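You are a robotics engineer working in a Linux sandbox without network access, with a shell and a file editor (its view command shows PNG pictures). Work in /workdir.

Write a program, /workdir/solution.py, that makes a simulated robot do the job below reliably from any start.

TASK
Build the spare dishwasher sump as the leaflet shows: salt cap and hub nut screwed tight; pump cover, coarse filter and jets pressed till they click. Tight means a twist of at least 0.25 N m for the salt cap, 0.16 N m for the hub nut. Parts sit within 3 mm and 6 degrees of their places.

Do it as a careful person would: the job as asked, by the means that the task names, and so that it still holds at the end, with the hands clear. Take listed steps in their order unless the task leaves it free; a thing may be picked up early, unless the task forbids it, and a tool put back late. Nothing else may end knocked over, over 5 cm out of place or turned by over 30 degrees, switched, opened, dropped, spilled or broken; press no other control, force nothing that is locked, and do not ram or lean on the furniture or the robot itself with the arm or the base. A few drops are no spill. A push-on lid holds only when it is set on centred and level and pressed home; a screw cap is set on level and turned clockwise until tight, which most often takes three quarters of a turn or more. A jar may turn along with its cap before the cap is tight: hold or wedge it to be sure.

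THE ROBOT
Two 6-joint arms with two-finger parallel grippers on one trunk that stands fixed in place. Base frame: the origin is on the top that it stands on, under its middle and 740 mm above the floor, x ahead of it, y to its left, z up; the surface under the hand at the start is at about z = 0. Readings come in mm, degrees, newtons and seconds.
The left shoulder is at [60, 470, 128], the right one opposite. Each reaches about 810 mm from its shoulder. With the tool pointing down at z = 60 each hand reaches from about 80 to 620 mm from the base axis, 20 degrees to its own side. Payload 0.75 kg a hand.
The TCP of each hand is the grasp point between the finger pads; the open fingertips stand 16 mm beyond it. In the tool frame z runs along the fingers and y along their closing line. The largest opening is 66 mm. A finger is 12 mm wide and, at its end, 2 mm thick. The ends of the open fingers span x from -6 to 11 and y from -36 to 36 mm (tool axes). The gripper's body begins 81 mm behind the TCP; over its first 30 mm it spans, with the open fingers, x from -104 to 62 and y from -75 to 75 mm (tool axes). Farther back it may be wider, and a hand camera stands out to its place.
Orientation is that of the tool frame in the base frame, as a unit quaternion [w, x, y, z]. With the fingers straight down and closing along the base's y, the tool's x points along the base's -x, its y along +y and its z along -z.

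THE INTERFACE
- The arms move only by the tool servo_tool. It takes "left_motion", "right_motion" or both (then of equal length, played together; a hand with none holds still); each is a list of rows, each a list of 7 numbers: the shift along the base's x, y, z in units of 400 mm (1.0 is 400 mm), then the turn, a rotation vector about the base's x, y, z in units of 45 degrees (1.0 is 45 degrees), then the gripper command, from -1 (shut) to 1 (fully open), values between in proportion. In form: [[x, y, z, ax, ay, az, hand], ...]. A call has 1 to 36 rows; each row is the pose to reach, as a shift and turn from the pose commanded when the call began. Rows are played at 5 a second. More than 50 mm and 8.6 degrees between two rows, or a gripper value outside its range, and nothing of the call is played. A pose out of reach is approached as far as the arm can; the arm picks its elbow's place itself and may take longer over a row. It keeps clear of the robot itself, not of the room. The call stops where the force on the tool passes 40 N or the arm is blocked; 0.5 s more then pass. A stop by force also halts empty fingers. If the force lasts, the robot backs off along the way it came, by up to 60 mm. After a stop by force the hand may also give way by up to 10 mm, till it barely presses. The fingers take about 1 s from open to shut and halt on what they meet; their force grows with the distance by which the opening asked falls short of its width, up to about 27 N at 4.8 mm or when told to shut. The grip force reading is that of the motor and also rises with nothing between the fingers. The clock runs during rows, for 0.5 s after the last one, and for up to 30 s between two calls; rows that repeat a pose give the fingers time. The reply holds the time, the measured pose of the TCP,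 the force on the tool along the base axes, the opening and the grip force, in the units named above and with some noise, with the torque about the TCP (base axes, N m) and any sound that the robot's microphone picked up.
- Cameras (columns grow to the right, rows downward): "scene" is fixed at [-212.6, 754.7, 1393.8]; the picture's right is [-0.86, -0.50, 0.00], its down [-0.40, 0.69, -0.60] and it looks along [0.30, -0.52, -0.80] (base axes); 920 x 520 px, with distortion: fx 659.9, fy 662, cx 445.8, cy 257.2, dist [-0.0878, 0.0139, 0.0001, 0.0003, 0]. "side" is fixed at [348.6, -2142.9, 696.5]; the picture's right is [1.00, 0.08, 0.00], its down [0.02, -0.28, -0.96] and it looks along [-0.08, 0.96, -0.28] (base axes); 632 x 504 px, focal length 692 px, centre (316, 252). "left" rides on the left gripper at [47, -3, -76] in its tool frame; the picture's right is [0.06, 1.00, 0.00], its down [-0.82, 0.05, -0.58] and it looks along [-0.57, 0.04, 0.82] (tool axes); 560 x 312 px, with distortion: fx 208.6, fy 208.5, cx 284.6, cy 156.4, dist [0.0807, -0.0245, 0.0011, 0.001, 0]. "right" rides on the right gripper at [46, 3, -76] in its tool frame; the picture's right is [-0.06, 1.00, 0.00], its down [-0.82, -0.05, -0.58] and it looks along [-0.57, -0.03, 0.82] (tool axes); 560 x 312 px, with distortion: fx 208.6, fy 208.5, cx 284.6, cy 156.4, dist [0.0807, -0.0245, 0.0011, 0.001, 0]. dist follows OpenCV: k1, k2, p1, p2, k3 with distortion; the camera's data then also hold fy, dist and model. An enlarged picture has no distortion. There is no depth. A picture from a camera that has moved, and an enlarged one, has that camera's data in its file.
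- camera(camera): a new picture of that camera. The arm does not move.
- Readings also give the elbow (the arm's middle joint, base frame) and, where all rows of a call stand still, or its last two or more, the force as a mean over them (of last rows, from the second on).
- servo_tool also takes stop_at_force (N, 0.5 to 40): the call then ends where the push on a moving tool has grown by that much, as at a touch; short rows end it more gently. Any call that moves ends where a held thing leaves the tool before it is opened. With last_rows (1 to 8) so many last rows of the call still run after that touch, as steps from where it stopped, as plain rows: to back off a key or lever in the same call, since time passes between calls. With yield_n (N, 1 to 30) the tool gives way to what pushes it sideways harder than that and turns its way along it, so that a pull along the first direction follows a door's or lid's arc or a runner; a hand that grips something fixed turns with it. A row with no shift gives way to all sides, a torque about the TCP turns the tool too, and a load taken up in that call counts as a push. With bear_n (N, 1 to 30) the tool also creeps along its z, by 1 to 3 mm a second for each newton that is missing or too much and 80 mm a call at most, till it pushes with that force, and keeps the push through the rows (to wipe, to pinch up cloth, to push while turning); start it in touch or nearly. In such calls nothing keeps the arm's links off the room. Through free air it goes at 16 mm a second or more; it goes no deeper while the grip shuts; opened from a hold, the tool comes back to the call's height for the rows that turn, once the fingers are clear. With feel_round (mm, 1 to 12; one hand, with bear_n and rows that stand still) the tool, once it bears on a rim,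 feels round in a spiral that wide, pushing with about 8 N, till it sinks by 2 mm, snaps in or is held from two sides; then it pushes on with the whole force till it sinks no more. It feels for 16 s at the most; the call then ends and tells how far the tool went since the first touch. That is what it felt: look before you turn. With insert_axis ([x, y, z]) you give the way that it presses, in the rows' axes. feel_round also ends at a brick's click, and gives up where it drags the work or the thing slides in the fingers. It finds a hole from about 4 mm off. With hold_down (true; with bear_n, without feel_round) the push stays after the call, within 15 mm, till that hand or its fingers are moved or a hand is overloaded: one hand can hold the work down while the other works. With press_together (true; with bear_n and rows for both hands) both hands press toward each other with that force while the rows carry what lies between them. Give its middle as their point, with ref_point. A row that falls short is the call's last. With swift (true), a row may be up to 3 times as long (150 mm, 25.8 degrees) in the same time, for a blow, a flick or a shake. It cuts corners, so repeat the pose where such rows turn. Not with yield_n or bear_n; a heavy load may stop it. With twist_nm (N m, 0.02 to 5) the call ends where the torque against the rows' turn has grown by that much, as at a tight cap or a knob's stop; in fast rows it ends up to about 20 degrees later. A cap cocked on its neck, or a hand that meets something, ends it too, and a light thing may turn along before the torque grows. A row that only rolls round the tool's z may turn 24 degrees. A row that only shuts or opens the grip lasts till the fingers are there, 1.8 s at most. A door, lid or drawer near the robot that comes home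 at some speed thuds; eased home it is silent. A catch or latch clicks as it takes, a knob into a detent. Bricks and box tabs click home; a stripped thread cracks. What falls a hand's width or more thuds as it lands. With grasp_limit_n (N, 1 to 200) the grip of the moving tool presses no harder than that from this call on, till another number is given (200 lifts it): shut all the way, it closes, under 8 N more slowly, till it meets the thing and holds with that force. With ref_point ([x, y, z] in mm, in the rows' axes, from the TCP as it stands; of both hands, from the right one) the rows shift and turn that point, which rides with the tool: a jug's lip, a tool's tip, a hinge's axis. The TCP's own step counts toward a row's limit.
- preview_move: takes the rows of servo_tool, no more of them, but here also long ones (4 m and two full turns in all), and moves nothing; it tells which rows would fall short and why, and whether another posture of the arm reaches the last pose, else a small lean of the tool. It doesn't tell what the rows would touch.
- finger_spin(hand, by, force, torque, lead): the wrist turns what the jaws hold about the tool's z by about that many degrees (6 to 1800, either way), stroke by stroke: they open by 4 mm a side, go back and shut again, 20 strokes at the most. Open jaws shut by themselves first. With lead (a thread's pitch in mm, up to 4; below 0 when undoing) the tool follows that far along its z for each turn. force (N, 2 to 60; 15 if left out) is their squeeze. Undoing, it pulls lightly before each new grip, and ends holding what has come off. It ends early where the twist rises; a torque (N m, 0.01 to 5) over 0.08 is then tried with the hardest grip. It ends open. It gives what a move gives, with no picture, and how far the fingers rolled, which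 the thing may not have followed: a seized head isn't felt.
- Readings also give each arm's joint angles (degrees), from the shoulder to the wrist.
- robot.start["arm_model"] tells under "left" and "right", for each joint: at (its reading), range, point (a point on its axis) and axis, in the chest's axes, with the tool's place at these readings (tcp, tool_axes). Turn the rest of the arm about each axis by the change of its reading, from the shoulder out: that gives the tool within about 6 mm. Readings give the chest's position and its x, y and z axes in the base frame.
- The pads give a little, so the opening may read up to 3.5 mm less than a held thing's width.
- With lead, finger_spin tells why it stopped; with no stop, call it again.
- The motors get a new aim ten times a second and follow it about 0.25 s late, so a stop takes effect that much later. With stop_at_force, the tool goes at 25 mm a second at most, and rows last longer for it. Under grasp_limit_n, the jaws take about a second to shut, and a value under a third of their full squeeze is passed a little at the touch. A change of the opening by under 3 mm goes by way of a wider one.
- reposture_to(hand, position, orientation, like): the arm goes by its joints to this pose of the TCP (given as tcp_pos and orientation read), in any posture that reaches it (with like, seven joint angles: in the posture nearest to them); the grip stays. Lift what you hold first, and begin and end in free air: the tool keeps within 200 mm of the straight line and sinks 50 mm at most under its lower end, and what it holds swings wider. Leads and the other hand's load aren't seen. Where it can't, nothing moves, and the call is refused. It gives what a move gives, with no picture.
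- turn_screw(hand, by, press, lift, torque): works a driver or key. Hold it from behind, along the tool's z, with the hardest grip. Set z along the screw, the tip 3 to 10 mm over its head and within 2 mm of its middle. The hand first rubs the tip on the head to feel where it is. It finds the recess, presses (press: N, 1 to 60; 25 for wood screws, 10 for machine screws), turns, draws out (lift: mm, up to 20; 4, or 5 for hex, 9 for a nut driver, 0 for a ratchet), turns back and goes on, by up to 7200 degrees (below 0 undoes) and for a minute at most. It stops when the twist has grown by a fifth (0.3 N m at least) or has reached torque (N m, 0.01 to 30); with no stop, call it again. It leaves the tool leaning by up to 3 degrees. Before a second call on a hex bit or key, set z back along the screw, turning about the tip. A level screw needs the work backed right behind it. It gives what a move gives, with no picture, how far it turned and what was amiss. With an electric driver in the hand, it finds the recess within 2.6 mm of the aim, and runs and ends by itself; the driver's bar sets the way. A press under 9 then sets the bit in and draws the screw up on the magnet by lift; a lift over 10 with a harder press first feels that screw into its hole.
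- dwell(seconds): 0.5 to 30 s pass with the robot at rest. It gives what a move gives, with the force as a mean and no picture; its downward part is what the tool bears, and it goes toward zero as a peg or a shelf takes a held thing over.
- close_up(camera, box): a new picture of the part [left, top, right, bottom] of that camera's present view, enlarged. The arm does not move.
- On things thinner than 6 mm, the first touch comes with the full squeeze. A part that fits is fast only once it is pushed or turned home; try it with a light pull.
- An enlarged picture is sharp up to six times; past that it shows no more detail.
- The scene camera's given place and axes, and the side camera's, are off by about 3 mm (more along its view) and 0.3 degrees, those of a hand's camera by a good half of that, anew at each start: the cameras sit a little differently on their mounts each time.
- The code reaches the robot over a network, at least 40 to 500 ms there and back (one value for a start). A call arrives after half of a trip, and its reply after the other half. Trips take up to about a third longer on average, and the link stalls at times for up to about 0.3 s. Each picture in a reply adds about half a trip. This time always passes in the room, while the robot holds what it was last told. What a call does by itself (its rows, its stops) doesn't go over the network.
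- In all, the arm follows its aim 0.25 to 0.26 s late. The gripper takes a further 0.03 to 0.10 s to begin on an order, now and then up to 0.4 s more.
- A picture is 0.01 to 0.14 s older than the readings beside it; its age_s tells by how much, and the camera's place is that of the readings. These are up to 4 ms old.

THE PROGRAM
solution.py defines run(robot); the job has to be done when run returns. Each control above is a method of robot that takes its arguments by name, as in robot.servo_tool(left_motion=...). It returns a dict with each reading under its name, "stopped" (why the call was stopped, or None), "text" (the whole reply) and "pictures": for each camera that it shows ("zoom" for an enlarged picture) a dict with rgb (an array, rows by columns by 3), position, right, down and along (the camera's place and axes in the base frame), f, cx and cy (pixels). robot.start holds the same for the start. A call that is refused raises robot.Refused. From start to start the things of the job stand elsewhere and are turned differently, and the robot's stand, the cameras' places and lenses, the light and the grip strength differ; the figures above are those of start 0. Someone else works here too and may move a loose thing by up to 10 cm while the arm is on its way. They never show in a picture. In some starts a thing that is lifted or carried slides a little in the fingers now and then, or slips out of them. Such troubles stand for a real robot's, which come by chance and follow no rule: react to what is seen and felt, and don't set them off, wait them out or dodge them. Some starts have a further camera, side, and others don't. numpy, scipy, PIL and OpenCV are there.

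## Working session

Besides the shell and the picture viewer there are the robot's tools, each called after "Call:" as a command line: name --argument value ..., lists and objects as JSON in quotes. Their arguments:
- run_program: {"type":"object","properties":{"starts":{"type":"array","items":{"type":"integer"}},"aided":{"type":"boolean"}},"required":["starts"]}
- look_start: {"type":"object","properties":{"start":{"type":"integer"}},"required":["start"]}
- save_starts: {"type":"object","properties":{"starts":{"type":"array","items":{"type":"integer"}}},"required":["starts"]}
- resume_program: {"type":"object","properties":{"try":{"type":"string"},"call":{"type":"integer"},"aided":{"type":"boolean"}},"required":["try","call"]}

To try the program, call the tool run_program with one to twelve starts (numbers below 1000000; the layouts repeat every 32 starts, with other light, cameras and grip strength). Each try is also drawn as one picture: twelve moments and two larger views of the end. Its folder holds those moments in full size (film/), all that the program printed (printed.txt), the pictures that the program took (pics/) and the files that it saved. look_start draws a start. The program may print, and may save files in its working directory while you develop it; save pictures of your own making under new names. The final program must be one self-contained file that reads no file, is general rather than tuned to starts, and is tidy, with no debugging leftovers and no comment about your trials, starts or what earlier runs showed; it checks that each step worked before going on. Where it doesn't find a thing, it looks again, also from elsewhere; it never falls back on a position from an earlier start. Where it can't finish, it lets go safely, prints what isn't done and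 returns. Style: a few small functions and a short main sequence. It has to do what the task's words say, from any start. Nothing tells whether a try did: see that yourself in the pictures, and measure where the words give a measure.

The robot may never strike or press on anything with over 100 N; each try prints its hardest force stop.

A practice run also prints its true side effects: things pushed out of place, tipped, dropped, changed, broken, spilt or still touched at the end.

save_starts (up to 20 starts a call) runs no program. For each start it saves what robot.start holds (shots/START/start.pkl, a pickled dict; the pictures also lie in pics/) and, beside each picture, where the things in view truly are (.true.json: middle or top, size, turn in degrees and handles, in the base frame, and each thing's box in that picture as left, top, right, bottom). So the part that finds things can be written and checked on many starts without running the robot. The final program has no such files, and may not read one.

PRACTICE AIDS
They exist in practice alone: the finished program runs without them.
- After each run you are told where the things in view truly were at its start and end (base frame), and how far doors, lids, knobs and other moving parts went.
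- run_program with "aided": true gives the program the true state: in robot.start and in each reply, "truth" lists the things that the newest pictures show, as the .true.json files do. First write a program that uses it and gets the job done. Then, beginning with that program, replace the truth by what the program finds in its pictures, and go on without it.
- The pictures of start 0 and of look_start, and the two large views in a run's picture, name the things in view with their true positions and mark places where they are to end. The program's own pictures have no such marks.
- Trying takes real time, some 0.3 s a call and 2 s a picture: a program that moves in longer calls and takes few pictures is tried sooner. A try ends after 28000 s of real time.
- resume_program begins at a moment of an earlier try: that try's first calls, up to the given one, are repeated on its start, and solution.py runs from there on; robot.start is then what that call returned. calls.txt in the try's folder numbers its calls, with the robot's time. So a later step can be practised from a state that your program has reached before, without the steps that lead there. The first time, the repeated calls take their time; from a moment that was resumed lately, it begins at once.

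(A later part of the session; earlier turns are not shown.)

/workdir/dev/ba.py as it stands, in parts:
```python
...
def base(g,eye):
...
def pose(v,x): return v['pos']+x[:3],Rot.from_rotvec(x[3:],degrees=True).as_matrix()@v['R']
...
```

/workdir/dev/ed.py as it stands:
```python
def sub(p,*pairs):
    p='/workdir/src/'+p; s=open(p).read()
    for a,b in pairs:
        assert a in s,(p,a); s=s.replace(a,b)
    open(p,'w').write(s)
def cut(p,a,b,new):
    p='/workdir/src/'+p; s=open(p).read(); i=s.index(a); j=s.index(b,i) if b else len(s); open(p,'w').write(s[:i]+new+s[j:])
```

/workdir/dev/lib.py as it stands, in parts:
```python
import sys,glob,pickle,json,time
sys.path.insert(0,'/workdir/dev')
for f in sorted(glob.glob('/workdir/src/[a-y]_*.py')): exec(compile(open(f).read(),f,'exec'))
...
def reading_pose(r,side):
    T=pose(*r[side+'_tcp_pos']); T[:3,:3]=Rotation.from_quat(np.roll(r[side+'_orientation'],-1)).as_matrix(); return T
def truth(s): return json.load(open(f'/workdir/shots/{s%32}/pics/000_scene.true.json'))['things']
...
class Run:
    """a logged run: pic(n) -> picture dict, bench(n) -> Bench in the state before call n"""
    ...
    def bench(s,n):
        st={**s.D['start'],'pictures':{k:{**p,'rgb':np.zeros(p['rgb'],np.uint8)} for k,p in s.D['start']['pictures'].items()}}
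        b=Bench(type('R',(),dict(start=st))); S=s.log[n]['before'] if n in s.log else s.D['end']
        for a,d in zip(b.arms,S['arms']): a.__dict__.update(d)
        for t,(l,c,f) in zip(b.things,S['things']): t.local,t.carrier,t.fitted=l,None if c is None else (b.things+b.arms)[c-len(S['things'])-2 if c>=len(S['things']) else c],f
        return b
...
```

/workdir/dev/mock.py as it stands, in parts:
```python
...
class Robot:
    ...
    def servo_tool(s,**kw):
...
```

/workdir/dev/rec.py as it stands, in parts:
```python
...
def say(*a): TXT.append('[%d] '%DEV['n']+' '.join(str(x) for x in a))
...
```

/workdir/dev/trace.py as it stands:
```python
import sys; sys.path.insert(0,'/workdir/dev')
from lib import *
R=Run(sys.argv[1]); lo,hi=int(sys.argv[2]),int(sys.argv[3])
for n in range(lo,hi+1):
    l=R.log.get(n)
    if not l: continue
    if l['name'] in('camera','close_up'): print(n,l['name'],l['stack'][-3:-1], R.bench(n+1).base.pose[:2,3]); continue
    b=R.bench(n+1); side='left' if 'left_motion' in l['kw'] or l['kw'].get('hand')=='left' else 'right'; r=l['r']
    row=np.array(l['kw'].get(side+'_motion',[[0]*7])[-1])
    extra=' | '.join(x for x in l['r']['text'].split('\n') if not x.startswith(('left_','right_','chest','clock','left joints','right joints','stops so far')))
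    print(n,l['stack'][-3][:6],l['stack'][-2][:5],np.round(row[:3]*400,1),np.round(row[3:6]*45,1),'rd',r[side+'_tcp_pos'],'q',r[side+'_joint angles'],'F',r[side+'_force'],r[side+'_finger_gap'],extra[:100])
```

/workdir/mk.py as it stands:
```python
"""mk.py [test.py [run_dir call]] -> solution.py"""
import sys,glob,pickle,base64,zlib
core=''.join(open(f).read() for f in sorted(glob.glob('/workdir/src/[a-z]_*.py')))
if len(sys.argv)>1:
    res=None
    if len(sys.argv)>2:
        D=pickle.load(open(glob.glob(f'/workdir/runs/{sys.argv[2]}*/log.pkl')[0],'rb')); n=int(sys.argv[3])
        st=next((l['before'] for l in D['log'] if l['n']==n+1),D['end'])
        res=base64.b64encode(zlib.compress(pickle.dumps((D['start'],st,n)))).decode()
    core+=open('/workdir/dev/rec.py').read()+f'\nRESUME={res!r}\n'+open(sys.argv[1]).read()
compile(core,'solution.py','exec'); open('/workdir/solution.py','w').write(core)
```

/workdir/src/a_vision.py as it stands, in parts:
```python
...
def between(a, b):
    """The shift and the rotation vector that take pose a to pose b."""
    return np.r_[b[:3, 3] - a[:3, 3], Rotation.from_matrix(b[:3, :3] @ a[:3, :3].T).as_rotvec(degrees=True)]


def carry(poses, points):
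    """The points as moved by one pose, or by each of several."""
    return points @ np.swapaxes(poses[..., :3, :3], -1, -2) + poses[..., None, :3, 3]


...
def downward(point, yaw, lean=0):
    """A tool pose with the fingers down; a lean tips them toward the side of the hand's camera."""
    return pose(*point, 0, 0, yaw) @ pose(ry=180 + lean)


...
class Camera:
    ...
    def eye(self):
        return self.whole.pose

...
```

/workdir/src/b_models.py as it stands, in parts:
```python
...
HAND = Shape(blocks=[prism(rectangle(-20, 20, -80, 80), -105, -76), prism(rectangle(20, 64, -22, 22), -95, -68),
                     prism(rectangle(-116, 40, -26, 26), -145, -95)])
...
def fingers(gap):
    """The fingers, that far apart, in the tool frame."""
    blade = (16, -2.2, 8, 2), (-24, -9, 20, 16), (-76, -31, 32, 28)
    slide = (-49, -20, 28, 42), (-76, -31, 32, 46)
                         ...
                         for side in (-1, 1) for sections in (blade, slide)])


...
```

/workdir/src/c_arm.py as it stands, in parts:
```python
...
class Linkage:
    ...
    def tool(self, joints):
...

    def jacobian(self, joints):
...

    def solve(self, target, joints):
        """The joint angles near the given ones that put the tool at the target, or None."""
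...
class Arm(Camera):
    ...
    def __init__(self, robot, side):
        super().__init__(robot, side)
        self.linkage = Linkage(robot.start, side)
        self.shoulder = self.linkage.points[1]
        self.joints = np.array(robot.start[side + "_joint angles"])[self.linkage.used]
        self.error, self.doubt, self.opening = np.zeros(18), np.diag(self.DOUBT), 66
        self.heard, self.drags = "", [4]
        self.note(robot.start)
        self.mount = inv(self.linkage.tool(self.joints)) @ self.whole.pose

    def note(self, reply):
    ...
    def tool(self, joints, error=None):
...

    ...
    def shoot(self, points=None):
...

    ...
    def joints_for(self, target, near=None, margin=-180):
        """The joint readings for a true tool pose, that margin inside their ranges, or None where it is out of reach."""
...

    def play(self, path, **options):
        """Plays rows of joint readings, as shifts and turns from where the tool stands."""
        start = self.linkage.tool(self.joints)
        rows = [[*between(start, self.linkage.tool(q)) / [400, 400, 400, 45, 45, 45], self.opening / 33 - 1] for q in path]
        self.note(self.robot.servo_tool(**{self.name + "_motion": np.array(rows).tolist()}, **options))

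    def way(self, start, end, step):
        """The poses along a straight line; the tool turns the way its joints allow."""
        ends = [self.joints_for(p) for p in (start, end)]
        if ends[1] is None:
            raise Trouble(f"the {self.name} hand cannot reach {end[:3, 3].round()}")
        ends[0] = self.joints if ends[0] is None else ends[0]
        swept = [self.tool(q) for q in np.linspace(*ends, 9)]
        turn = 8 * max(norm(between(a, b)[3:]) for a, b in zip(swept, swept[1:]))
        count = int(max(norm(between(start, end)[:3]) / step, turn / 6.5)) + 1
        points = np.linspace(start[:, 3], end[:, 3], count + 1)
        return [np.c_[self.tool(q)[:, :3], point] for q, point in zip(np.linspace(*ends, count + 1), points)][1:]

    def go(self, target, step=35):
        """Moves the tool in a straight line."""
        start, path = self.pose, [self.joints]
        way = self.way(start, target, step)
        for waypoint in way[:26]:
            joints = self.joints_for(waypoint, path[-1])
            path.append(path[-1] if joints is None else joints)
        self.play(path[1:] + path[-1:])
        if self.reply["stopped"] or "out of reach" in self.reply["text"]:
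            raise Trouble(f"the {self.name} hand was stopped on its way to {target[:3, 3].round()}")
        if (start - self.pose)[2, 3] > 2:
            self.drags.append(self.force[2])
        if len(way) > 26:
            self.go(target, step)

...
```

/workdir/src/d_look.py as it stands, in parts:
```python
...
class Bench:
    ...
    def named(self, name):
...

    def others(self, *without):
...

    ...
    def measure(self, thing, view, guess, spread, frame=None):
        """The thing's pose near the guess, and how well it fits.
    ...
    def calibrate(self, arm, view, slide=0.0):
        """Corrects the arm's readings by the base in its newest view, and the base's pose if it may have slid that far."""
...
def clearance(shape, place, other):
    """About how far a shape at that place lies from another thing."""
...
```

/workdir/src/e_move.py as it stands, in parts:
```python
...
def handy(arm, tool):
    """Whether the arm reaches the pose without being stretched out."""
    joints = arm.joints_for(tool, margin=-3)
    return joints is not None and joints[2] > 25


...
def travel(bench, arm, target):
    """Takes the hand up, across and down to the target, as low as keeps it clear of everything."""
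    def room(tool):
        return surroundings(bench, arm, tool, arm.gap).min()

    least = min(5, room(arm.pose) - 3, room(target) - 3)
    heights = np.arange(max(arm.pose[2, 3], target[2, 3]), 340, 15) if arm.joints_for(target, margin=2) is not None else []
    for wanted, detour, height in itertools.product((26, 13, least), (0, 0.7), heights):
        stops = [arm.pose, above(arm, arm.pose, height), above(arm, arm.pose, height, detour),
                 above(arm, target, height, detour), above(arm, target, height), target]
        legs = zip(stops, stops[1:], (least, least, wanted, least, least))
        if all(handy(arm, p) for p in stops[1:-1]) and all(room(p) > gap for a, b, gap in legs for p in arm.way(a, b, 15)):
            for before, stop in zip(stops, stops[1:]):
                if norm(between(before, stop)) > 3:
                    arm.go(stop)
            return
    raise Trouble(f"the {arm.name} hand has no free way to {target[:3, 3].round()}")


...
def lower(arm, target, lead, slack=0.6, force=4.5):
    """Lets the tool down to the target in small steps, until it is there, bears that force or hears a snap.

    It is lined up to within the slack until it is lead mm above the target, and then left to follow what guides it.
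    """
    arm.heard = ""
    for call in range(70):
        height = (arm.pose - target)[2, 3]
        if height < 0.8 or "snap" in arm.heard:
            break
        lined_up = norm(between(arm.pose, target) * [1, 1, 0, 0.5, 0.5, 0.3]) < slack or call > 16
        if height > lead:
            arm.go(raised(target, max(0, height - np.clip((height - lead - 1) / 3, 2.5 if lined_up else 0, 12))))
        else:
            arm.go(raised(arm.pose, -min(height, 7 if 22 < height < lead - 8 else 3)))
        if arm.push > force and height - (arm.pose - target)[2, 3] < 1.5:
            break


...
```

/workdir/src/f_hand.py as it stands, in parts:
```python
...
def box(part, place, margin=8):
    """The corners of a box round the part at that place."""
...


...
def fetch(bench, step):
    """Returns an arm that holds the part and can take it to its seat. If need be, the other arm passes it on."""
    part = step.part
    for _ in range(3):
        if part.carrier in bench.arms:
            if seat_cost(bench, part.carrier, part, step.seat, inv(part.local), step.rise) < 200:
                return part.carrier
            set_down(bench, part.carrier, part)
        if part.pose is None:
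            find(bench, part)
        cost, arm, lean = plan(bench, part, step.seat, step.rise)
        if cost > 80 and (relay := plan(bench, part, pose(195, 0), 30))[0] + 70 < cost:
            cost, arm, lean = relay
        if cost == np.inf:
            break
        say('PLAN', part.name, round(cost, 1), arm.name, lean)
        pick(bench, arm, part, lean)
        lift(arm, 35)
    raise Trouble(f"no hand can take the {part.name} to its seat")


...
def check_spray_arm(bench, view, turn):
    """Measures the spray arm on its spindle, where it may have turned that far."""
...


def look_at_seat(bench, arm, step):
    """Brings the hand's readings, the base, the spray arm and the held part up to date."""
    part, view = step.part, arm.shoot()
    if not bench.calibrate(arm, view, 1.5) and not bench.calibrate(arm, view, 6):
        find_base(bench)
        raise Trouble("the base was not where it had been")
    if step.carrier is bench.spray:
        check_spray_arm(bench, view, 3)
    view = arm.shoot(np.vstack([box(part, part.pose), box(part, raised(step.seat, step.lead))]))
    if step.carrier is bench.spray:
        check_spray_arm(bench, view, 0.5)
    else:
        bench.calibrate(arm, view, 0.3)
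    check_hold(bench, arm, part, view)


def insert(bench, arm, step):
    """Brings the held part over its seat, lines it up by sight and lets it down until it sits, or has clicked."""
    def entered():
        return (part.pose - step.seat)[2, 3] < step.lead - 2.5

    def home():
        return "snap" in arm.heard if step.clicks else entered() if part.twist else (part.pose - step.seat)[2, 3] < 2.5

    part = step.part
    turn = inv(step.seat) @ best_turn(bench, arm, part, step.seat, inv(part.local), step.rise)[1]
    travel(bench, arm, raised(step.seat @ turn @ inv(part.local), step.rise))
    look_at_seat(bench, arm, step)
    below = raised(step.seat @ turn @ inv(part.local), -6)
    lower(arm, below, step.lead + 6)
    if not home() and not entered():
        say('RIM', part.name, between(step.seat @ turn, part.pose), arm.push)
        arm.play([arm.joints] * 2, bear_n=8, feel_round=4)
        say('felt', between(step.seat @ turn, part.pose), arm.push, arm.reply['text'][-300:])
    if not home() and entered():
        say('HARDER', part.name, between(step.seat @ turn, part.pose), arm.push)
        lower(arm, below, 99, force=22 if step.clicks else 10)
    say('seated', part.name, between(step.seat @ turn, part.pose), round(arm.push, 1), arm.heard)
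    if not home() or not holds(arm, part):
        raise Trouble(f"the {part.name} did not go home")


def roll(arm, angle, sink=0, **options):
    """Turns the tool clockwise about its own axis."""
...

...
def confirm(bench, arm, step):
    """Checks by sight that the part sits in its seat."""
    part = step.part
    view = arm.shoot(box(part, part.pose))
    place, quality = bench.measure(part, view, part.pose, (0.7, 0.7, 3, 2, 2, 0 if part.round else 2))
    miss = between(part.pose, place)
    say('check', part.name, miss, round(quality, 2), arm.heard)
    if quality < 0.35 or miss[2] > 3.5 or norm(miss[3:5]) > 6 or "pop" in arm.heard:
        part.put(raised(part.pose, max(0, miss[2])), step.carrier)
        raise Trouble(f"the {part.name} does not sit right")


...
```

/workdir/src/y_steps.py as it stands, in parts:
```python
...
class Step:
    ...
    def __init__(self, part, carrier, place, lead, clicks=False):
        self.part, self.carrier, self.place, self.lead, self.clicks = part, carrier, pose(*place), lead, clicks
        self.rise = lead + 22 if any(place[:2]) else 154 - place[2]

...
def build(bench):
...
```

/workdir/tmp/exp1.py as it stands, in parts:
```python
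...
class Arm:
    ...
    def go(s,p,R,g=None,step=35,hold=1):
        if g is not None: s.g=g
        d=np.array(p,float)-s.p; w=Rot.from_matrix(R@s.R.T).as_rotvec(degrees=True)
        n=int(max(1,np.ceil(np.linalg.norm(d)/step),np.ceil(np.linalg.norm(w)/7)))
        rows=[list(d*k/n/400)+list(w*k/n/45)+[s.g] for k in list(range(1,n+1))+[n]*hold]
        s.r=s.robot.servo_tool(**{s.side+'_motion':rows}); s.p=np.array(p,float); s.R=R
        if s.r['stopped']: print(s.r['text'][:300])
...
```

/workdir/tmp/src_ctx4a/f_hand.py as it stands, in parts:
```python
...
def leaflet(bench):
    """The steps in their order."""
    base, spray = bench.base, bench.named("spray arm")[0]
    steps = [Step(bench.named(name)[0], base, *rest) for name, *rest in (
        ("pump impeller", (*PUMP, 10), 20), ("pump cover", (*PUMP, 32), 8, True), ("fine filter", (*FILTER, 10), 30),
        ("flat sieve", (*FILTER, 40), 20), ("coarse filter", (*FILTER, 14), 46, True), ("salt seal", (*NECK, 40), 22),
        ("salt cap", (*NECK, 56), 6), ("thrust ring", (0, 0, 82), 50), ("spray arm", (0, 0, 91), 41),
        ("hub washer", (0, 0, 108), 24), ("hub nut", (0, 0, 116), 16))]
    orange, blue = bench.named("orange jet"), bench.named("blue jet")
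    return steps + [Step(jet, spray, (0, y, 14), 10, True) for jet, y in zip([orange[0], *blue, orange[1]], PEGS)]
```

```bash
cd /workdir; cat > tmp/track.py <<'E'
import sys; sys.path.insert(0,'/workdir/dev')
from lib import *
import collections,re
for run in sys.argv[1:]:
  R=Run(run); print(run, list(R.log[20]['r'].keys()))
  C={s:Rotation.from_matrix(downward((0,0,0),0)[:3,:3]) for s in('left','right')}
  P={s:np.array(R.D['start'][s+'_tcp_pos']) for s in C}
  out={s:[] for s in C}; texts=collections.Counter()
  for n,l in R.log.items():
    if l['name']!='servo_tool': continue
    r=l['r']; s='left' if 'left_motion' in l['kw'] else 'right'
    row=np.array(l['kw'][s+'_motion'][-1]); M=Rotation.from_matrix(reading_pose(r,s)[:3,:3])
    extra=' | '.join(x for x in r['text'].split('\n') if not x.startswith(('left_','right_','chest','clock','left joints','right joints','stops so far')))
    texts[re.sub(r'[-\d.]+','#',extra)[:230]]+=1
    C[s]=Rotation.from_rotvec(row[3:6]*45,degrees=True)*C[s]; P[s]=P[s]+row[:3]*400
    d=(C[s]*M.inv()).as_rotvec(degrees=True)
    if r['stopped'] or 'reach' in extra: print(n,s,d,P[s]-r[s+'_tcp_pos'],extra[:200])
    if 'now the measured' in r['text']: C[s]=M; P[s]=np.array(r[s+'_tcp_pos'])
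    out[s].append(np.r_[n,d,P[s]-r[s+'_tcp_pos']])
  for s in out:
    o=np.array(out[s]); print(s); 
    for c in np.array_split(o,8): print(int(c[0,0]),c[:,1:].mean(0),c[:,1:].std(0))
  for t,c in texts.most_common(): print(c,t)
E
python3 tmp/track.py 017_start35 017_start50
```

```text
017_start35 ['stopped', 'text', 'clock', 'left_tcp_pos', 'left_orientation', 'left_force', 'left_torque', 'left_finger_gap', 'left_gripper_force', 'left_joint angles', 'left_elbow', 'right_tcp_pos', 'right_orientation', 'right_force', 'right_torque', 'right_finger_gap', 'right_gripper_force', 'right_joint angles', 'right_elbow', "left joints allow a turn about the tool's z of", 'chest position', 'chest axes']
108 right [-0.67 -0.47 -1.51] [2.73 2.96 4.45] the right tool went since the first touch: [-1.9, -2.5, -9.1] | heard: snap | stopped in row 2 (right hand): it sank and bears again, or is held from two sides; the commanded pose is now the measured 
361 right [  0.74  -1.57 -18.81] [ 4.06 -0.37  1.53] stopped in row 22 (right hand): the torque grew by the amount asked; the commanded pose is now the measured one
538 left [-0.89  0.14 -0.11] [-1.35 -1.25 10.97] left hand out of reach, approached as far as the arm can: row 7 (row 7: the arm is stretched; short by 10.0 mm and 0.0 degrees)
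640 right [ -0.51  -0.74 -37.61] [-0.64  2.13  2.34] stopped in row 20 (right hand): the torque grew by the amount asked; the commanded pose is now the measured one
837 right [ 2.25 -1.22 -3.33] [2.48 7.39 0.66] right hand out of reach, approached as far as the arm can: row 17 (row 17: the arm is stretched; short by 9.0 mm and 3.0 degrees)
left
3 [-0.74 -0.37  0.09 -0.74 -0.17  0.73] [0.46 0.3  0.2  1.37 1.37 3.39]
168 [-0.97 -0.7  -0.08 -0.42 -2.79  5.22] [0.82 0.5  0.12 1.31 1.12 8.79]
187 [-1.17 -0.68  0.14  0.11 -2.37  6.87] [0.32 0.21 0.09 1.24 0.6  3.46]
204 [-0.81 -0.32 -0.01 -0.39 -1.28  1.9 ] [0.54 0.32 0.14 0.66 1.16 5.61]
223 [-1.25 -0.73  0.01 -0.88 -1.82  7.05] [0.55 0.4  0.17 1.08 1.04 6.09]
242 [-1.08 -0.66  0.04 -1.3  -1.71  6.25] [0.47 0.23 0.2  0.88 1.29 4.72]
509 [-0.68 -0.34  0.41  0.98 -2.05  2.65] [0.45 0.6  0.16 1.   1.24 5.79]
526 [-0.89 -0.14  0.13 -1.41 -2.6   4.75] [0.55 0.22 0.18 1.12 1.95 7.  ]
right
1 [ 0.4  -0.49 -0.2   1.53  1.14 -0.21] [0.36 0.34 0.26 1.48 1.26 3.56]
116 [-0.21  0.04 -0.02 -0.96 -1.04  0.32] [0.57 0.39 0.17 1.39 1.18 5.57]
304 [ 0.7  -0.99 -0.88  0.25  0.06  0.68] [0.85 1.2  2.13 1.39 1.16 5.97]
398 [ 1.43 -1.25 -1.5  -0.99  0.68 -2.44] [0.52 0.49 0.2  1.01 0.95 5.33]
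491 [ 1.23 -0.87 -1.53 -1.44  0.11  1.65] [0.72 0.87 0.31 0.97 1.25 5.66]
624 [ 0.64  0.59 -1.21  0.26  0.13 -3.5 ] [0.53 0.77 4.02 1.19 0.84 5.47]
718 [ 0.07  0.8  -0.52  0.95 -0.49 -4.15] [0.64 0.46 0.2  1.06 1.11 5.48]
812 [ 1.33 -0.18 -2.58  2.79  5.83  0.38] [1.   1.09 1.25 1.43 4.11 7.23]
799 
7 heard: snap
2 stopped in row # (right hand): the torque grew by the amount asked; the commanded pose is now the measured one
1 the right tool went since the first touch: [#, #, #] | heard: snap | stopped in row # (right hand): it sank and bears again, or is held from two sides; the commanded pose is now the measured one
1 left hand out of reach, approached as far as the arm can: row # (row #: the arm is stretched; short by # mm and # degrees)
1 right hand out of reach, approached as far as the arm can: row # (row #: the arm is stretched; short by # mm and # degrees)
017_start50 ['stopped', 'text', 'clock', 'left_tcp_pos', 'left_orientation', 'left_force', 'left_torque', 'left_finger_gap', 'left_gripper_force', 'left_joint angles', 'left_elbow', 'right_tcp_pos', 'right_orientation', 'right_force', 'right_torque', 'right_finger_gap', 'right_gripper_force', 'right_joint angles', 'right_elbow', "left joints allow a turn about the tool's z of", 'chest position', 'chest axes']
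113 right [ 0.03  0.07 -0.16] [ 0.39  0.79 -0.16] the right tool went since the first touch: [1.0, 0.4, -6.8] | heard: snap | stopped in row 2 (right hand): it sank and bears again, or is held from two sides; the commanded pose is now the measured on
388 right [  3.08  -3.76 -34.43] [ 4.02  3.99 -0.02] stopped in row 19 (right hand): the torque grew by the amount asked; the commanded pose is now the measured one
690 right [  4.4   -2.42 -52.17] [-0.5   1.27  4.29] stopped in row 17 (right hand): the torque grew by the amount asked; the commanded pose is now the measured one
903 right [-2.05  2.49 -1.45] [  0.57  -2.58 -25.01] stopped in row 2 (right hand): the force on the tool passed its limit at 48 N (the readings are from after the stop); the commanded pose is now the measured one
911 right [-1.34  1.25 -0.52] [ -0.29  -1.93 -20.24] stopped in row 2 (right hand): the force on the tool passed its limit at 51 N (the readings are from after the stop); the commanded pose is now the measured one
919 right [-1.62  1.77 -0.51] [ -4.34   1.65 -21.31] stopped in row 2 (right hand): the force on the tool passed its limit at 61 N (the readings are from after the stop); the commanded pose is now the measured one
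926 right [-0.72  0.69 -0.41] [ -3.01   1.07 -14.23] stopped in row 3 (right hand): the force on the tool passed its limit at 43 N (the readings are from after the stop); the commanded pose is now the measured one
933 right [-0.73  0.76  0.61] [ -6.51   0.65 -13.53] stopped in row 3 (right hand): the force on the tool passed its limit at 40 N (the readings are from after the stop); the commanded pose is now the measured one
941 right [-1.29  1.82 -0.81] [ -5.8   -2.38 -18.48] stopped in row 2 (right hand): the force on the tool passed its limit at 47 N (the readings are from after the stop); the commanded pose is now the measured one
949 right [-1.41  1.24 -0.85] [  1.77  -2.79 -19.74] stopped in row 2 (right hand): the force on the tool passed its limit at 50 N (the readings are from after the stop); the commanded pose is now the measured one
left
3 [-0.7  -0.15 -0.09 -0.94 -0.57 -0.64] [0.39 0.39 0.21 1.24 1.32 3.79]
131 [-0.92 -0.08 -0.11  0.93 -2.72  0.88] [0.46 0.21 0.17 1.56 0.94 4.06]
155 [-0.9  -0.25 -0.18  0.73 -2.49  0.32] [0.48 0.31 0.16 1.   0.96 5.95]
179 [-1.2  -0.26 -0.22  1.69 -1.93  2.82] [0.34 0.28 0.11 1.38 1.07 4.12]
202 [-0.87  0.04 -0.22  0.76 -2.27  0.91] [0.62 0.39 0.17 0.78 1.51 7.31]
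225 [-1.54 -0.49 -0.32  1.42 -1.76  8.37] [0.41 0.22 0.18 1.13 1.49 4.7 ]
248 [-0.78 -0.27 -0.23  1.53 -1.23  1.5 ] [0.46 0.2  0.12 1.2  0.98 3.18]
566 [-0.67 -0.01 -0.17  1.27 -1.34  0.82] [0.46 0.47 0.13 1.28 1.71 5.39]
right
1 [ 0.43 -0.33 -0.13  1.64  1.05 -0.86] [0.46 0.35 0.19 1.59 1.42 4.19]
256 [ 0.31 -0.27  0.03  0.41 -1.53 -0.52] [0.74 0.86 0.19 1.34 1.36 4.48]
349 [ 1.12 -1.47 -1.61 -0.24  0.42  0.39] [0.61 0.77 3.75 1.71 1.16 4.63]
444 [ 1.1  -1.02 -1.91 -1.66  1.21 -2.11] [0.87 0.57 0.15 1.29 1.93 4.93]
537 [ 1.29 -0.95 -1.98 -2.1   1.39  2.01] [0.72 0.82 0.26 0.9  1.18 4.71]
668 [ 0.87  0.28 -1.88 -0.27  0.21 -1.99] [0.75 0.7  5.52 1.43 1.27 5.35]
763 [ 0.76  0.17 -1.   -0.03  0.31 -3.33] [0.59 0.76 0.18 1.21 0.99 5.43]
856 [ 0.37  0.19 -0.46 -0.28 -0.51  0.42] [0.72 0.74 0.56 1.61 1.25 6.01]
836 
7 stopped in row # (right hand): the force on the tool passed its limit at # N (the readings are from after the stop); the commanded pose is now the measured one
6 heard: snap
2 stopped in row # (right hand): the torque grew by the amount asked; the commanded pose is now the measured one
1 the right tool went since the first touch: [#, #, #] | heard: snap | stopped in row # (right hand): it sank and bears again, or is held from two sides; the commanded pose is now the measured one
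```

```bash
cd /workdir; cat > tmp/stiff.py <<'E'
import sys; sys.path.insert(0,'/workdir/dev')
from lib import *
for run in sys.argv[1:]:
  R=Run(run); b=R.bench(5)
  for a in b.arms:
    s=a.name; C=downward(R.D['start'][s+'_tcp_pos'],0); E=[];TAU=[];Q=[];DD=[]
    for n,l in R.log.items():
      if l['name']!='servo_tool' or s+'_motion' not in l['kw']: continue
      r=l['r']
      if r['stopped'] or 'reach' in r['text']: break
      row=np.array(l['kw'][s+'_motion'][-1]); C=C.copy(); C[:3,:3]=pose(0,0,0,*row[3:6]*45)[:3,:3]@C[:3,:3]; C[:3,3]+=row[:3]*400
      a.note(r); J=a.linkage.jacobian(a.joints); d=between(a.linkage.tool(a.joints),C)
      w=np.r_[np.array(r[s+'_force'])/1000, np.radians(r[s+'_torque'])]   # work per mm, per deg
      TAU.append(np.degrees(J.T@w)); E.append(np.linalg.solve(J,d)); Q.append(np.linalg.inv(J)[:,:3]); DD.append(d)
    E,TAU,Q=map(np.array,(E,TAU,Q)); N=len(E)
    # e = c*tau + bias + Jinv*dp
    A=np.zeros((N,6,15))
    for j in range(6): A[:,j,j]=TAU[:,j]; A[:,j,6+j]=1
    A[:,:,12:]=Q
    for cols in (list(range(15)),list(range(6))+[12,13,14]):
      x,*_=np.linalg.lstsq(A.reshape(-1,15)[:,cols],E.ravel(),rcond=None); res=(A[:,:,cols]@x-E)
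      print(run,s,N,x,'res',res.std(0),'pitch res',res[:,[1,2,4]].sum(1).std().round(2), 'raw',E.std(0),E.mean(0))
E
python3 tmp/stiff.py 017_start35 017_start50
```

```text
017_start35 right 78 [-0.31 -0.1  -0.17 -0.34  0.01 -1.6   0.02 -0.37 -0.44 -0.1   0.02  0.28  0.4   0.1  -4.37] res [0.28 0.33 0.29 0.16 0.32 0.34] pitch res 0.46 raw [0.29 0.55 0.37 0.16 0.37 0.35] [-0.03  0.14  0.09 -0.08 -0.89  0.15]
017_start35 right 78 [-0.27 -0.02 -0.13 -0.48 -0.06 -1.14  0.07  0.67 -3.2 ] res [0.28 0.38 0.29 0.16 0.32 0.34] pitch res 0.47 raw [0.29 0.55 0.37 0.16 0.37 0.35] [-0.03  0.14  0.09 -0.08 -0.89  0.15]
017_start35 left 130 [-0.19 -0.12 -0.1  -0.18  0.03 -0.74  0.11 -0.81 -0.34  0.12 -0.05  0.19 -0.04  0.24 -3.69] res [0.16 0.61 0.47 0.18 0.32 0.21] pitch res 0.66 raw [0.17 0.76 0.57 0.18 0.34 0.21] [ 0.11 -0.68  0.36  0.12 -0.77  0.16]
017_start35 left 130 [-0.18 -0.06 -0.04 -0.35  0.05 -1.01 -1.56  0.47 -1.38] res [0.16 0.63 0.5  0.18 0.34 0.23] pitch res 0.6 raw [0.17 0.76 0.57 0.18 0.34 0.21] [ 0.11 -0.68  0.36  0.12 -0.77  0.16]
017_start50 right 81 [-0.12 -0.19 -0.17 -0.24  0.02 -0.53 -0.18 -0.44 -0.35 -0.01  0.02 -0.03  0.57  1.07 -4.53] res [0.25 0.47 0.37 0.18 0.36 0.38] pitch res 0.51 raw [0.25 0.71 0.41 0.18 0.43 0.38] [-0.14  0.26  0.08 -0.04 -0.9   0.07]
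017_start50 right 81 [-0.06 -0.1  -0.12 -0.23  0.03 -0.07  0.77  0.64 -3.51] res [0.25 0.51 0.36 0.18 0.36 0.38] pitch res 0.49 raw [0.25 0.71 0.41 0.18 0.43 0.38] [-0.14  0.26  0.08 -0.04 -0.9   0.07]
017_start50 left 171 [-0.09 -0.1  -0.16 -0.1   0.09 -0.52  0.08 -0.72 -0.24  0.36 -0.12 -0.2   2.14  0.13 -4.59] res [0.19 0.57 0.5  0.15 0.4  0.29] pitch res 0.6 raw [0.18 0.69 0.68 0.16 0.45 0.3 ] [-0.15 -0.27  0.17  0.38 -0.82 -0.47]
017_start50 left 171 [-0.15 -0.01 -0.11 -0.43  0.09 -0.02  2.01  1.07 -3.07] res [0.18 0.6  0.53 0.16 0.4  0.29] pitch res 0.55 raw [0.18 0.69 0.68 0.16 0.45 0.3 ] [-0.15 -0.27  0.17  0.38 -0.82 -0.47]
```

```bash
cd /workdir; python3 dev/trace.py 017_start50 900 904 | cut -c1-260; python3 dev/trace.py 017_start35 537 539| cut -c1-260;  python3 dev/trace.py 017_start35 836 838| cut -c1-260; python3 - <<'E'
import sys; sys.path.insert(0,'/workdir/dev')
from lib import *
R=Run('017_start50')
for n in 904,912,920:
    b=R.bench(n); a=b.arms[0]; part=b.named('orange jet')[1]
    print('jet in base',(inv(b.base.pose)@part.pose)[:3,3],'tool in base',(inv(b.base.pose)@a.pose)[:3].round(2))
    for nm,sh in(('hand',HAND),('fingers',fingers(round(a.gap)))):
        print(nm,[(o.name,round(clearance(sh,a.pose,o),1)) for o in b.others(*b.arms,part) if clearance(sh,a.pose,o)<20])
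E
```

```text
900 close_up ['pick', 'shoot'] [ 317.98 -120.38]
901 pick grip [0. 0. 0.] [0. 0. 0.] rd [332.7, -266.7, 81.7] q [27.8, -6.2, 0.0, 130.3, 24.1, 40.1, -68.3] F [1.7, -0.7, 3.2] 30.4 
902 pick go [  2.   -2.  -35.2] [-0.5  0.9  0.1] rd [334.1, -267.2, 56.4] q [27.3, -2.6, 0.0, 132.2, 27.9, 35.6, -73.8] F [-13.4, -13.3, 31.4] 32.2 
903 lower go [ 0.6 -1.5 -9.3] [-0.8  0.7 -0.4] rd [335.4, -267.7, 56.7] q [26.9, -2.6, 0.0, 132.2, 28.5, 35.5, -74.4] F [-0.7, 0.0, 1.0] 35.0 stopped in row 2 (right hand): the force on the tool passed its limit at 48 N (the readings are from
904 lift go [ 1.  -0.5 45. ] [-0.1 -0.1 -0.4] rd [333.9, -269.5, 94.2] q [27.1, -7.2, 0.0, 128.4, 22.8, 43.9, -67.0] F [0.9, 0.8, -7.2] 30.1 
537 lift go [-0.3  0.3 50.1] [-0.   0.1 -0.2] rd [175.3, -7.3, 53.9] q [76.1, 32.5, 0.0, 76.1, 0.8, 72.9, 3.3] F [0.3, -1.9, -6.7] 40.9 
538 travel go [ -0.2   2.5 217.4] [ 0.  -0.1 -1. ] rd [176.0, -10.6, 277.0] q [76.2, 39.9, 0.0, 18.6, 0.8, 121.4, 3.4] F [-3.4, 11.5, -6.0] 40.9 left hand out of reach, approached as far as the arm can: row 7 (row 7: the arm is stretched; short 
539 travel go [-2.5  9.1  0.1] [-0.   0.1  0.1] rd [174.1, -5.0, 265.7] q [76.2, 34.5, 0.0, 31.2, 0.8, 115.4, 3.3] F [5.7, -23.3, 10.1] 40.9 
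836 travel go [ -1.3   2.6 139.2] [0.8 0.2 2. ] rd [297.4, -362.0, 189.5] q [21.1, -17.4, 0.0, 115.8, 4.4, 82.7, -6.3] F [1.3, 0.1, -4.7] 15.2 
837 travel go [ 57.6 348.4   1.7] [  -5.6    6.5 -106.8] rd [355.8, -19.4, 190.3] q [55.7, 50.0, 0.0, 17.5, 3.2, 114.3, 134.4] F [-6.2, -8.5, -2.7] 15.2 right hand out of reach, approached as far as the arm can: row 17 (row 17: the arm is stretched; sho
838 lift go [-18.8 -27.4  44.9] [ 0.   0.  -0.1] rd [339.0, -43.7, 225.5] q [55.6, 39.7, 0.0, 29.9, 3.2, 113.0, 134.5] F [3.7, 5.4, -1.6] 15.2 
jet in base [  49.22 -153.47    0.  ] tool in base [[  -0.07   -1.      0.05   49.6 ]
 [  -0.9     0.08    0.42 -153.74]
 [  -0.43   -0.01   -0.9    57.59]]
hand []
fingers [('base', np.float64(2.2)), ('spray arm', np.float64(12.7))]
jet in base [  49.21 -153.59    0.  ] tool in base [[  -0.08   -1.      0.04   50.93]
 [  -0.9     0.09    0.42 -154.01]
 [  -0.42   -0.01   -0.91   57.4 ]]
hand []
fingers [('base', np.float64(2.2)), ('spray arm', np.float64(14.1))]
jet in base [  49.15 -153.5     0.  ] tool in base [[  -0.07   -1.      0.04   51.94]
 [  -0.9     0.08    0.42 -155.14]
 [  -0.42   -0.01   -0.91   57.01]]
hand []
fingers [('base', np.float64(2.2)), ('spray arm', np.float64(15.3))]
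```

```bash
cd /workdir; cp -r src tmp/src_ctx5a; python3 - <<'E'
import sys; sys.path.insert(0,'dev')
from ed import *
sub('c_arm.py',
('''        self.heard, self.drags = "", [4]
''','''        self.heard, self.drags, self.lag = "", [4], np.zeros(3)
'''))
cut('c_arm.py','    def play(self','    def way(','''    def play(self, path, **options):
        """Plays rows of joint readings, as shifts and turns from where the tool stands.

        The robot turns the pose it was last told, which the tool trails by a small turn, the lag. So the turns' axes
        are tilted by the lag. It is followed from call to call, and drawn toward the usual sag of the wrist.
        """
        start, lag = self.linkage.tool(self.joints), pose(0, 0, 0, *self.lag)
        moves = [between(start, self.linkage.tool(q)) for q in path]
        rows = [[*move[:3] / 400, *carry(lag, move[None, 3:])[0] / 45, self.opening / 33 - 1] for move in moves]
        self.note(self.robot.servo_tool(**{self.name + "_motion": np.array(rows).tolist()}, **options))
        sag = -0.7 * self.linkage.jacobian(self.joints)[3:, 4]
        followed = between(self.linkage.tool(self.joints), lag @ self.linkage.tool(path[-1]))[3:]
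        self.lag = sag if self.reply["stopped"] or "out of reach" in self.reply["text"] else 0.98 * followed + 0.02 * sag

''')
sub('c_arm.py',
('''        if self.reply["stopped"] or "out of reach" in self.reply["text"]:
''','''        if self.reply["stopped"] or norm(between(self.pose, self.tool(path[-1]))[:3]) > 35:
'''))
sub('e_move.py',
('''    heights = np.arange(max(arm.pose[2, 3], target[2, 3]), 340, 15) if arm.joints_for(target, margin=2) is not None else []
''','''    heights = np.arange(max(min(arm.pose[2, 3], 290), target[2, 3]), 340, 15) if arm.joints_for(target, margin=2) is not None else []
'''),
('joints[2] > 25','joints[2] > 30'))
sub('f_hand.py',
('inv(part.local), -6)','inv(part.local), -12)'),
('lower(arm, below, step.lead + 6)','lower(arm, below, step.lead + 12)'),
('''    part = step.part
    view = arm.shoot(box(part, part.pose))
    place, quality = bench.measure(part, view, part.pose, (0.7''','''    part, view = step.part, arm.shoot()
    bench.calibrate(arm, view, 1.5)
    if step.carrier is bench.spray:
        check_spray_arm(bench, view, 2)
    view = arm.shoot(box(part, part.pose))
    place, quality = bench.measure(part, view, part.pose, (0.7'''))
sub('y_steps.py',
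('("hub nut", (0, 0, 116), 16)','("hub nut", (0, 0, 118), 14)'),
('(0, y, 14), 10, True)','(0, y, 16), 8, True)'),
('self.rise = lead + 22 if','self.rise = lead + 22 if'))
E
python3 - <<'E'
import json
for t in json.load(open('/workdir/shots/3/pics/000_scene.true.json'))['things']: print({k:v for k,v in t.items() if k!='box'})
E
cat dev/mock.py | head -120
```

```text
{'name': 'sump base', 'centre': [361.0, -80.0, 66.0], 'size': [290.0, 172.0, 132.0], 'yaw': -89.0, 'tilt': 0, 'foot_top_z': [0.0, 132.0]}
{'name': 'pump impeller', 'centre': [230.0, -339.0, 14.0], 'size': [36.0, 36.0, 28.0], 'yaw': -92.0, 'tilt': 0, 'foot_top_z': [0.0, 28.0]}
{'name': 'fine filter', 'centre': [126.0, 67.0, 25.0], 'size': [52.0, 52.0, 50.0], 'yaw': -117.0, 'tilt': 0, 'foot_top_z': [0.0, 50.0]}
{'name': 'flat sieve', 'centre': [350.0, 205.0, 8.0], 'size': [104.0, 104.0, 16.0], 'yaw': -99.0, 'tilt': 0, 'foot_top_z': [0.0, 16.0]}
{'name': 'salt seal', 'centre': [433.0, -281.0, 4.0], 'size': [56.0, 56.0, 8.0], 'yaw': -87.0, 'tilt': 0, 'foot_top_z': [0.0, 8.0]}
{'name': 'thrust ring', 'centre': [314.0, -271.0, 5.0], 'size': [32.0, 32.0, 9.0], 'yaw': -69.0, 'tilt': 0, 'foot_top_z': [0.0, 9.0]}
{'name': 'spray arm', 'centre': [166.0, -122.0, 12.0], 'size': [270.0, 44.0, 24.0], 'yaw': -89.0, 'tilt': 0, 'foot_top_z': [0.0, 24.0]}
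{'name': 'hub washer', 'centre': [366.0, -259.0, 4.0], 'size': [28.0, 28.0, 8.0], 'yaw': -92.0, 'tilt': 0, 'foot_top_z': [0.0, 8.0]}
{'name': 'pump cover', 'centre': [115.0, -317.0, 14.0], 'size': [50.0, 50.0, 27.0], 'yaw': -62.0, 'tilt': 0, 'foot_top_z': [0.0, 27.0]}
{'name': 'coarse filter', 'centre': [211.0, 193.0, 32.0], 'size': [52.0, 52.0, 64.0], 'yaw': -81.0, 'tilt': 0, 'foot_top_z': [0.0, 64.0]}
{'name': 'salt cap', 'centre': [501.0, -377.0, 10.0], 'size': [56.0, 56.0, 20.0], 'yaw': -63.0, 'tilt': 0, 'foot_top_z': [0.0, 20.0]}
{'name': 'hub nut', 'centre': [450.0, 157.0, 10.0], 'size': [32.0, 32.0, 20.0], 'yaw': -128.0, 'tilt': 0, 'foot_top_z': [0.0, 20.0]}
{'name': 'blue jet', 'centre': [282.0, -320.0, 8.0], 'size': [16.0, 16.0, 16.0], 'yaw': -85.0, 'tilt': 0, 'foot_top_z': [0.0, 16.0]}
{'name': 'blue jet', 'centre': [177.0, -368.0, 8.0], 'size': [16.0, 16.0, 16.0], 'yaw': -110.0, 'tilt': 0, 'foot_top_z': [0.0, 16.0]}
{'name': 'blue jet', 'centre': [262.0, -284.0, 8.0], 'size': [16.0, 16.0, 16.0], 'yaw': -90.0, 'tilt': 0, 'foot_top_z': [0.0, 16.0]}
{'name': 'blue jet', 'centre': [300.0, -367.0, 8.0], 'size': [16.0, 16.0, 16.0], 'yaw': -113.0, 'tilt': 0, 'foot_top_z': [0.0, 16.0]}
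"""kinematic mock: catches crashes; pictures are crops of the start pictures"""
import sys,pickle,os,numpy as np,cv2
sys.path.insert(0,'/workdir'); W='/workdir/tmp/mock/'+sys.argv[1]; os.makedirs(W,exist_ok=True); os.chdir(W)
import solution as S
from solution import *
class Robot:
    class Refused(Exception): pass
    def __init__(s,k):
        s.start=pickle.load(open(f'/workdir/shots/{k}/start.pkl','rb')); s.r={k:v for k,v in s.start.items()}; s.a={d:Arm(s,d) for d in('left','right')}
    def servo_tool(s,**kw):
        for d,a in s.a.items():
            if d+'_motion' in kw:
                R=np.array(kw[d+'_motion']); assert len(R)<=36; T0=a.linkage.tool(a.joints); last=T0
                for r in R:
                    T=pose(0,0,0,*r[3:6]*45)@T0; T[:3,3]=T0[:3,3]+r[:3]*400; e=between(last,T); assert norm(e[:3])<50 and norm(e[3:])<8.6,e
                    a.joints=a.linkage.solve(T,a.joints); last=T
                q=np.zeros(7); q[a.linkage.used]=a.joints
                s.r.update({'stopped':None,d+'_tcp_pos':T[:3,3],d+'_orientation':np.roll(Rotation.from_matrix(T[:3,:3]).as_quat(),1),d+'_joint angles':q,d+'_finger_gap':33*(R[-1,6]+1) if R[-1,6]>-1 else WIDTH[0]})
        r=dict(s.r); st=[f.name for f in traceback.extract_stack()]
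        if 'insert' in st and 'lower' in st:
            fr=sys._getframe()
            while fr.f_code.co_name!='insert': fr=fr.f_back
            step=fr.f_locals['step']; d=fr.f_locals['arm'].name
            if (step.part.pose-step.seat)[2,3]<(11 if step.part.twist else 3):
                r['heard']='snap'
        if 'roll' in st:
            CNT[0]+=1
            if CNT[0]%9>5: r['right_torque']=[0,0,.3 if CNT[0]%9<8 else .6]
        return r
    def finger_spin(s,**kw): return dict(s.r,text='twist')
    def camera(s,camera):
        p=dict(s.start['pictures'][camera])
        if camera in s.a: a=s.a[camera]; T=a.eye(); p.update(right=T[:3,0],down=T[:3,1],along=T[:3,2],position=T[:3,3])
        return dict(pictures={camera:p},text='')
    def close_up(s,camera,box): return dict(pictures={'zoom':s.camera(camera)['pictures'][camera]},text='')
_l=Arm.learn
Arm.learn=lambda *a:np.zeros(3)
WIDTH=[0]; _g=S.grasp
def g(part,lean=0): WIDTH[0]=part.hold[0]-1.5; return _g(part,lean)
S.grasp=g; _m=Bench.measure
Bench.measure=lambda s,t,v,g,*a:(g,.9) if sys._getframe(1).f_code.co_name!='search' else _m(s,t,v,g,*a)
import json,traceback; CNT=[0]
TR=json.load(open(f'/workdir/shots/{sys.argv[1]}/pics/000_scene.true.json'))['things']
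def srch(s,t,v):
    L=[x for x in TR if x['name'].endswith(t.name)] or [dict(centre=c,yaw=0) for c in((409,-398),(274,-352))]
    return [(.9,pose(*x['centre'][:2],0,0,0,x['yaw']+90)) for x in L]
Bench.search=srch
S.DEV['draw']=False; S.coloured=lambda *a:1
S.run(Robot(int(sys.argv[1]))); print(open('say.txt').read()[-2500:])
```

```bash
cd /workdir; python3 - <<'E'
import sys; sys.path.insert(0,'dev')
from ed import *
sub('e_move.py',('7 if 22 < height < lead - 8','7 if 28 < height < lead - 8'))
sub('f_hand.py',("say('check', part.name, miss, round(quality, 2), arm.heard)","say('check', part.name, miss, round(quality, 2), arm.heard, 'base', between(np.eye(4), bench.base.pose)[[0, 1, 5]])"))
E
cat > tests/over.py <<'E'
_screw=screw
def screw(bench,arm,step):
    _screw(bench,arm,step)
    if int(abs(bench.robot.start['right_tcp_pos'][0]*10))%3==0:
        say('OVER')
        for _ in range(6):
            roll(arm,1)
            if 'crack' in arm.heard: break
def test(b): build(b)
E
python3 mk.py tests/over.py; (python3 dev/mock.py 20 | tail -5) & (python3 dev/mock.py 15 | tail -5); wait; grep -c . tmp/mock/20/say.txt; grep -E "TROUBLE|GAVE|Error" tmp/mock/{20,15}/say.txt
```

```text
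[752] seated orange jet [-0.   -0.   -1.28 -0.   -0.    0.  ] 0.0 snap
[755] spray [-0. -0. 91.  0.  0. -0.] 0.9
[756] check orange jet [0. 0. 0. 0. 0. 0.] 0.9 snap base [343. -80.  -2.]
[761] spray [-0. -0. 91.  0.  0. -0.] 0.9

[743] seated orange jet [-0.   -0.   -1.28 -0.   -0.    0.  ] 0.0 snap
[746] spray [-0.  0. 91.  0.  0. -0.] 0.9
[747] check orange jet [0. 0. 0. 0. 0. 0.] 0.9 snap base [342. -86.  -3.]
[752] spray [-0.  0. 91.  0.  0. -0.] 0.9

134
```

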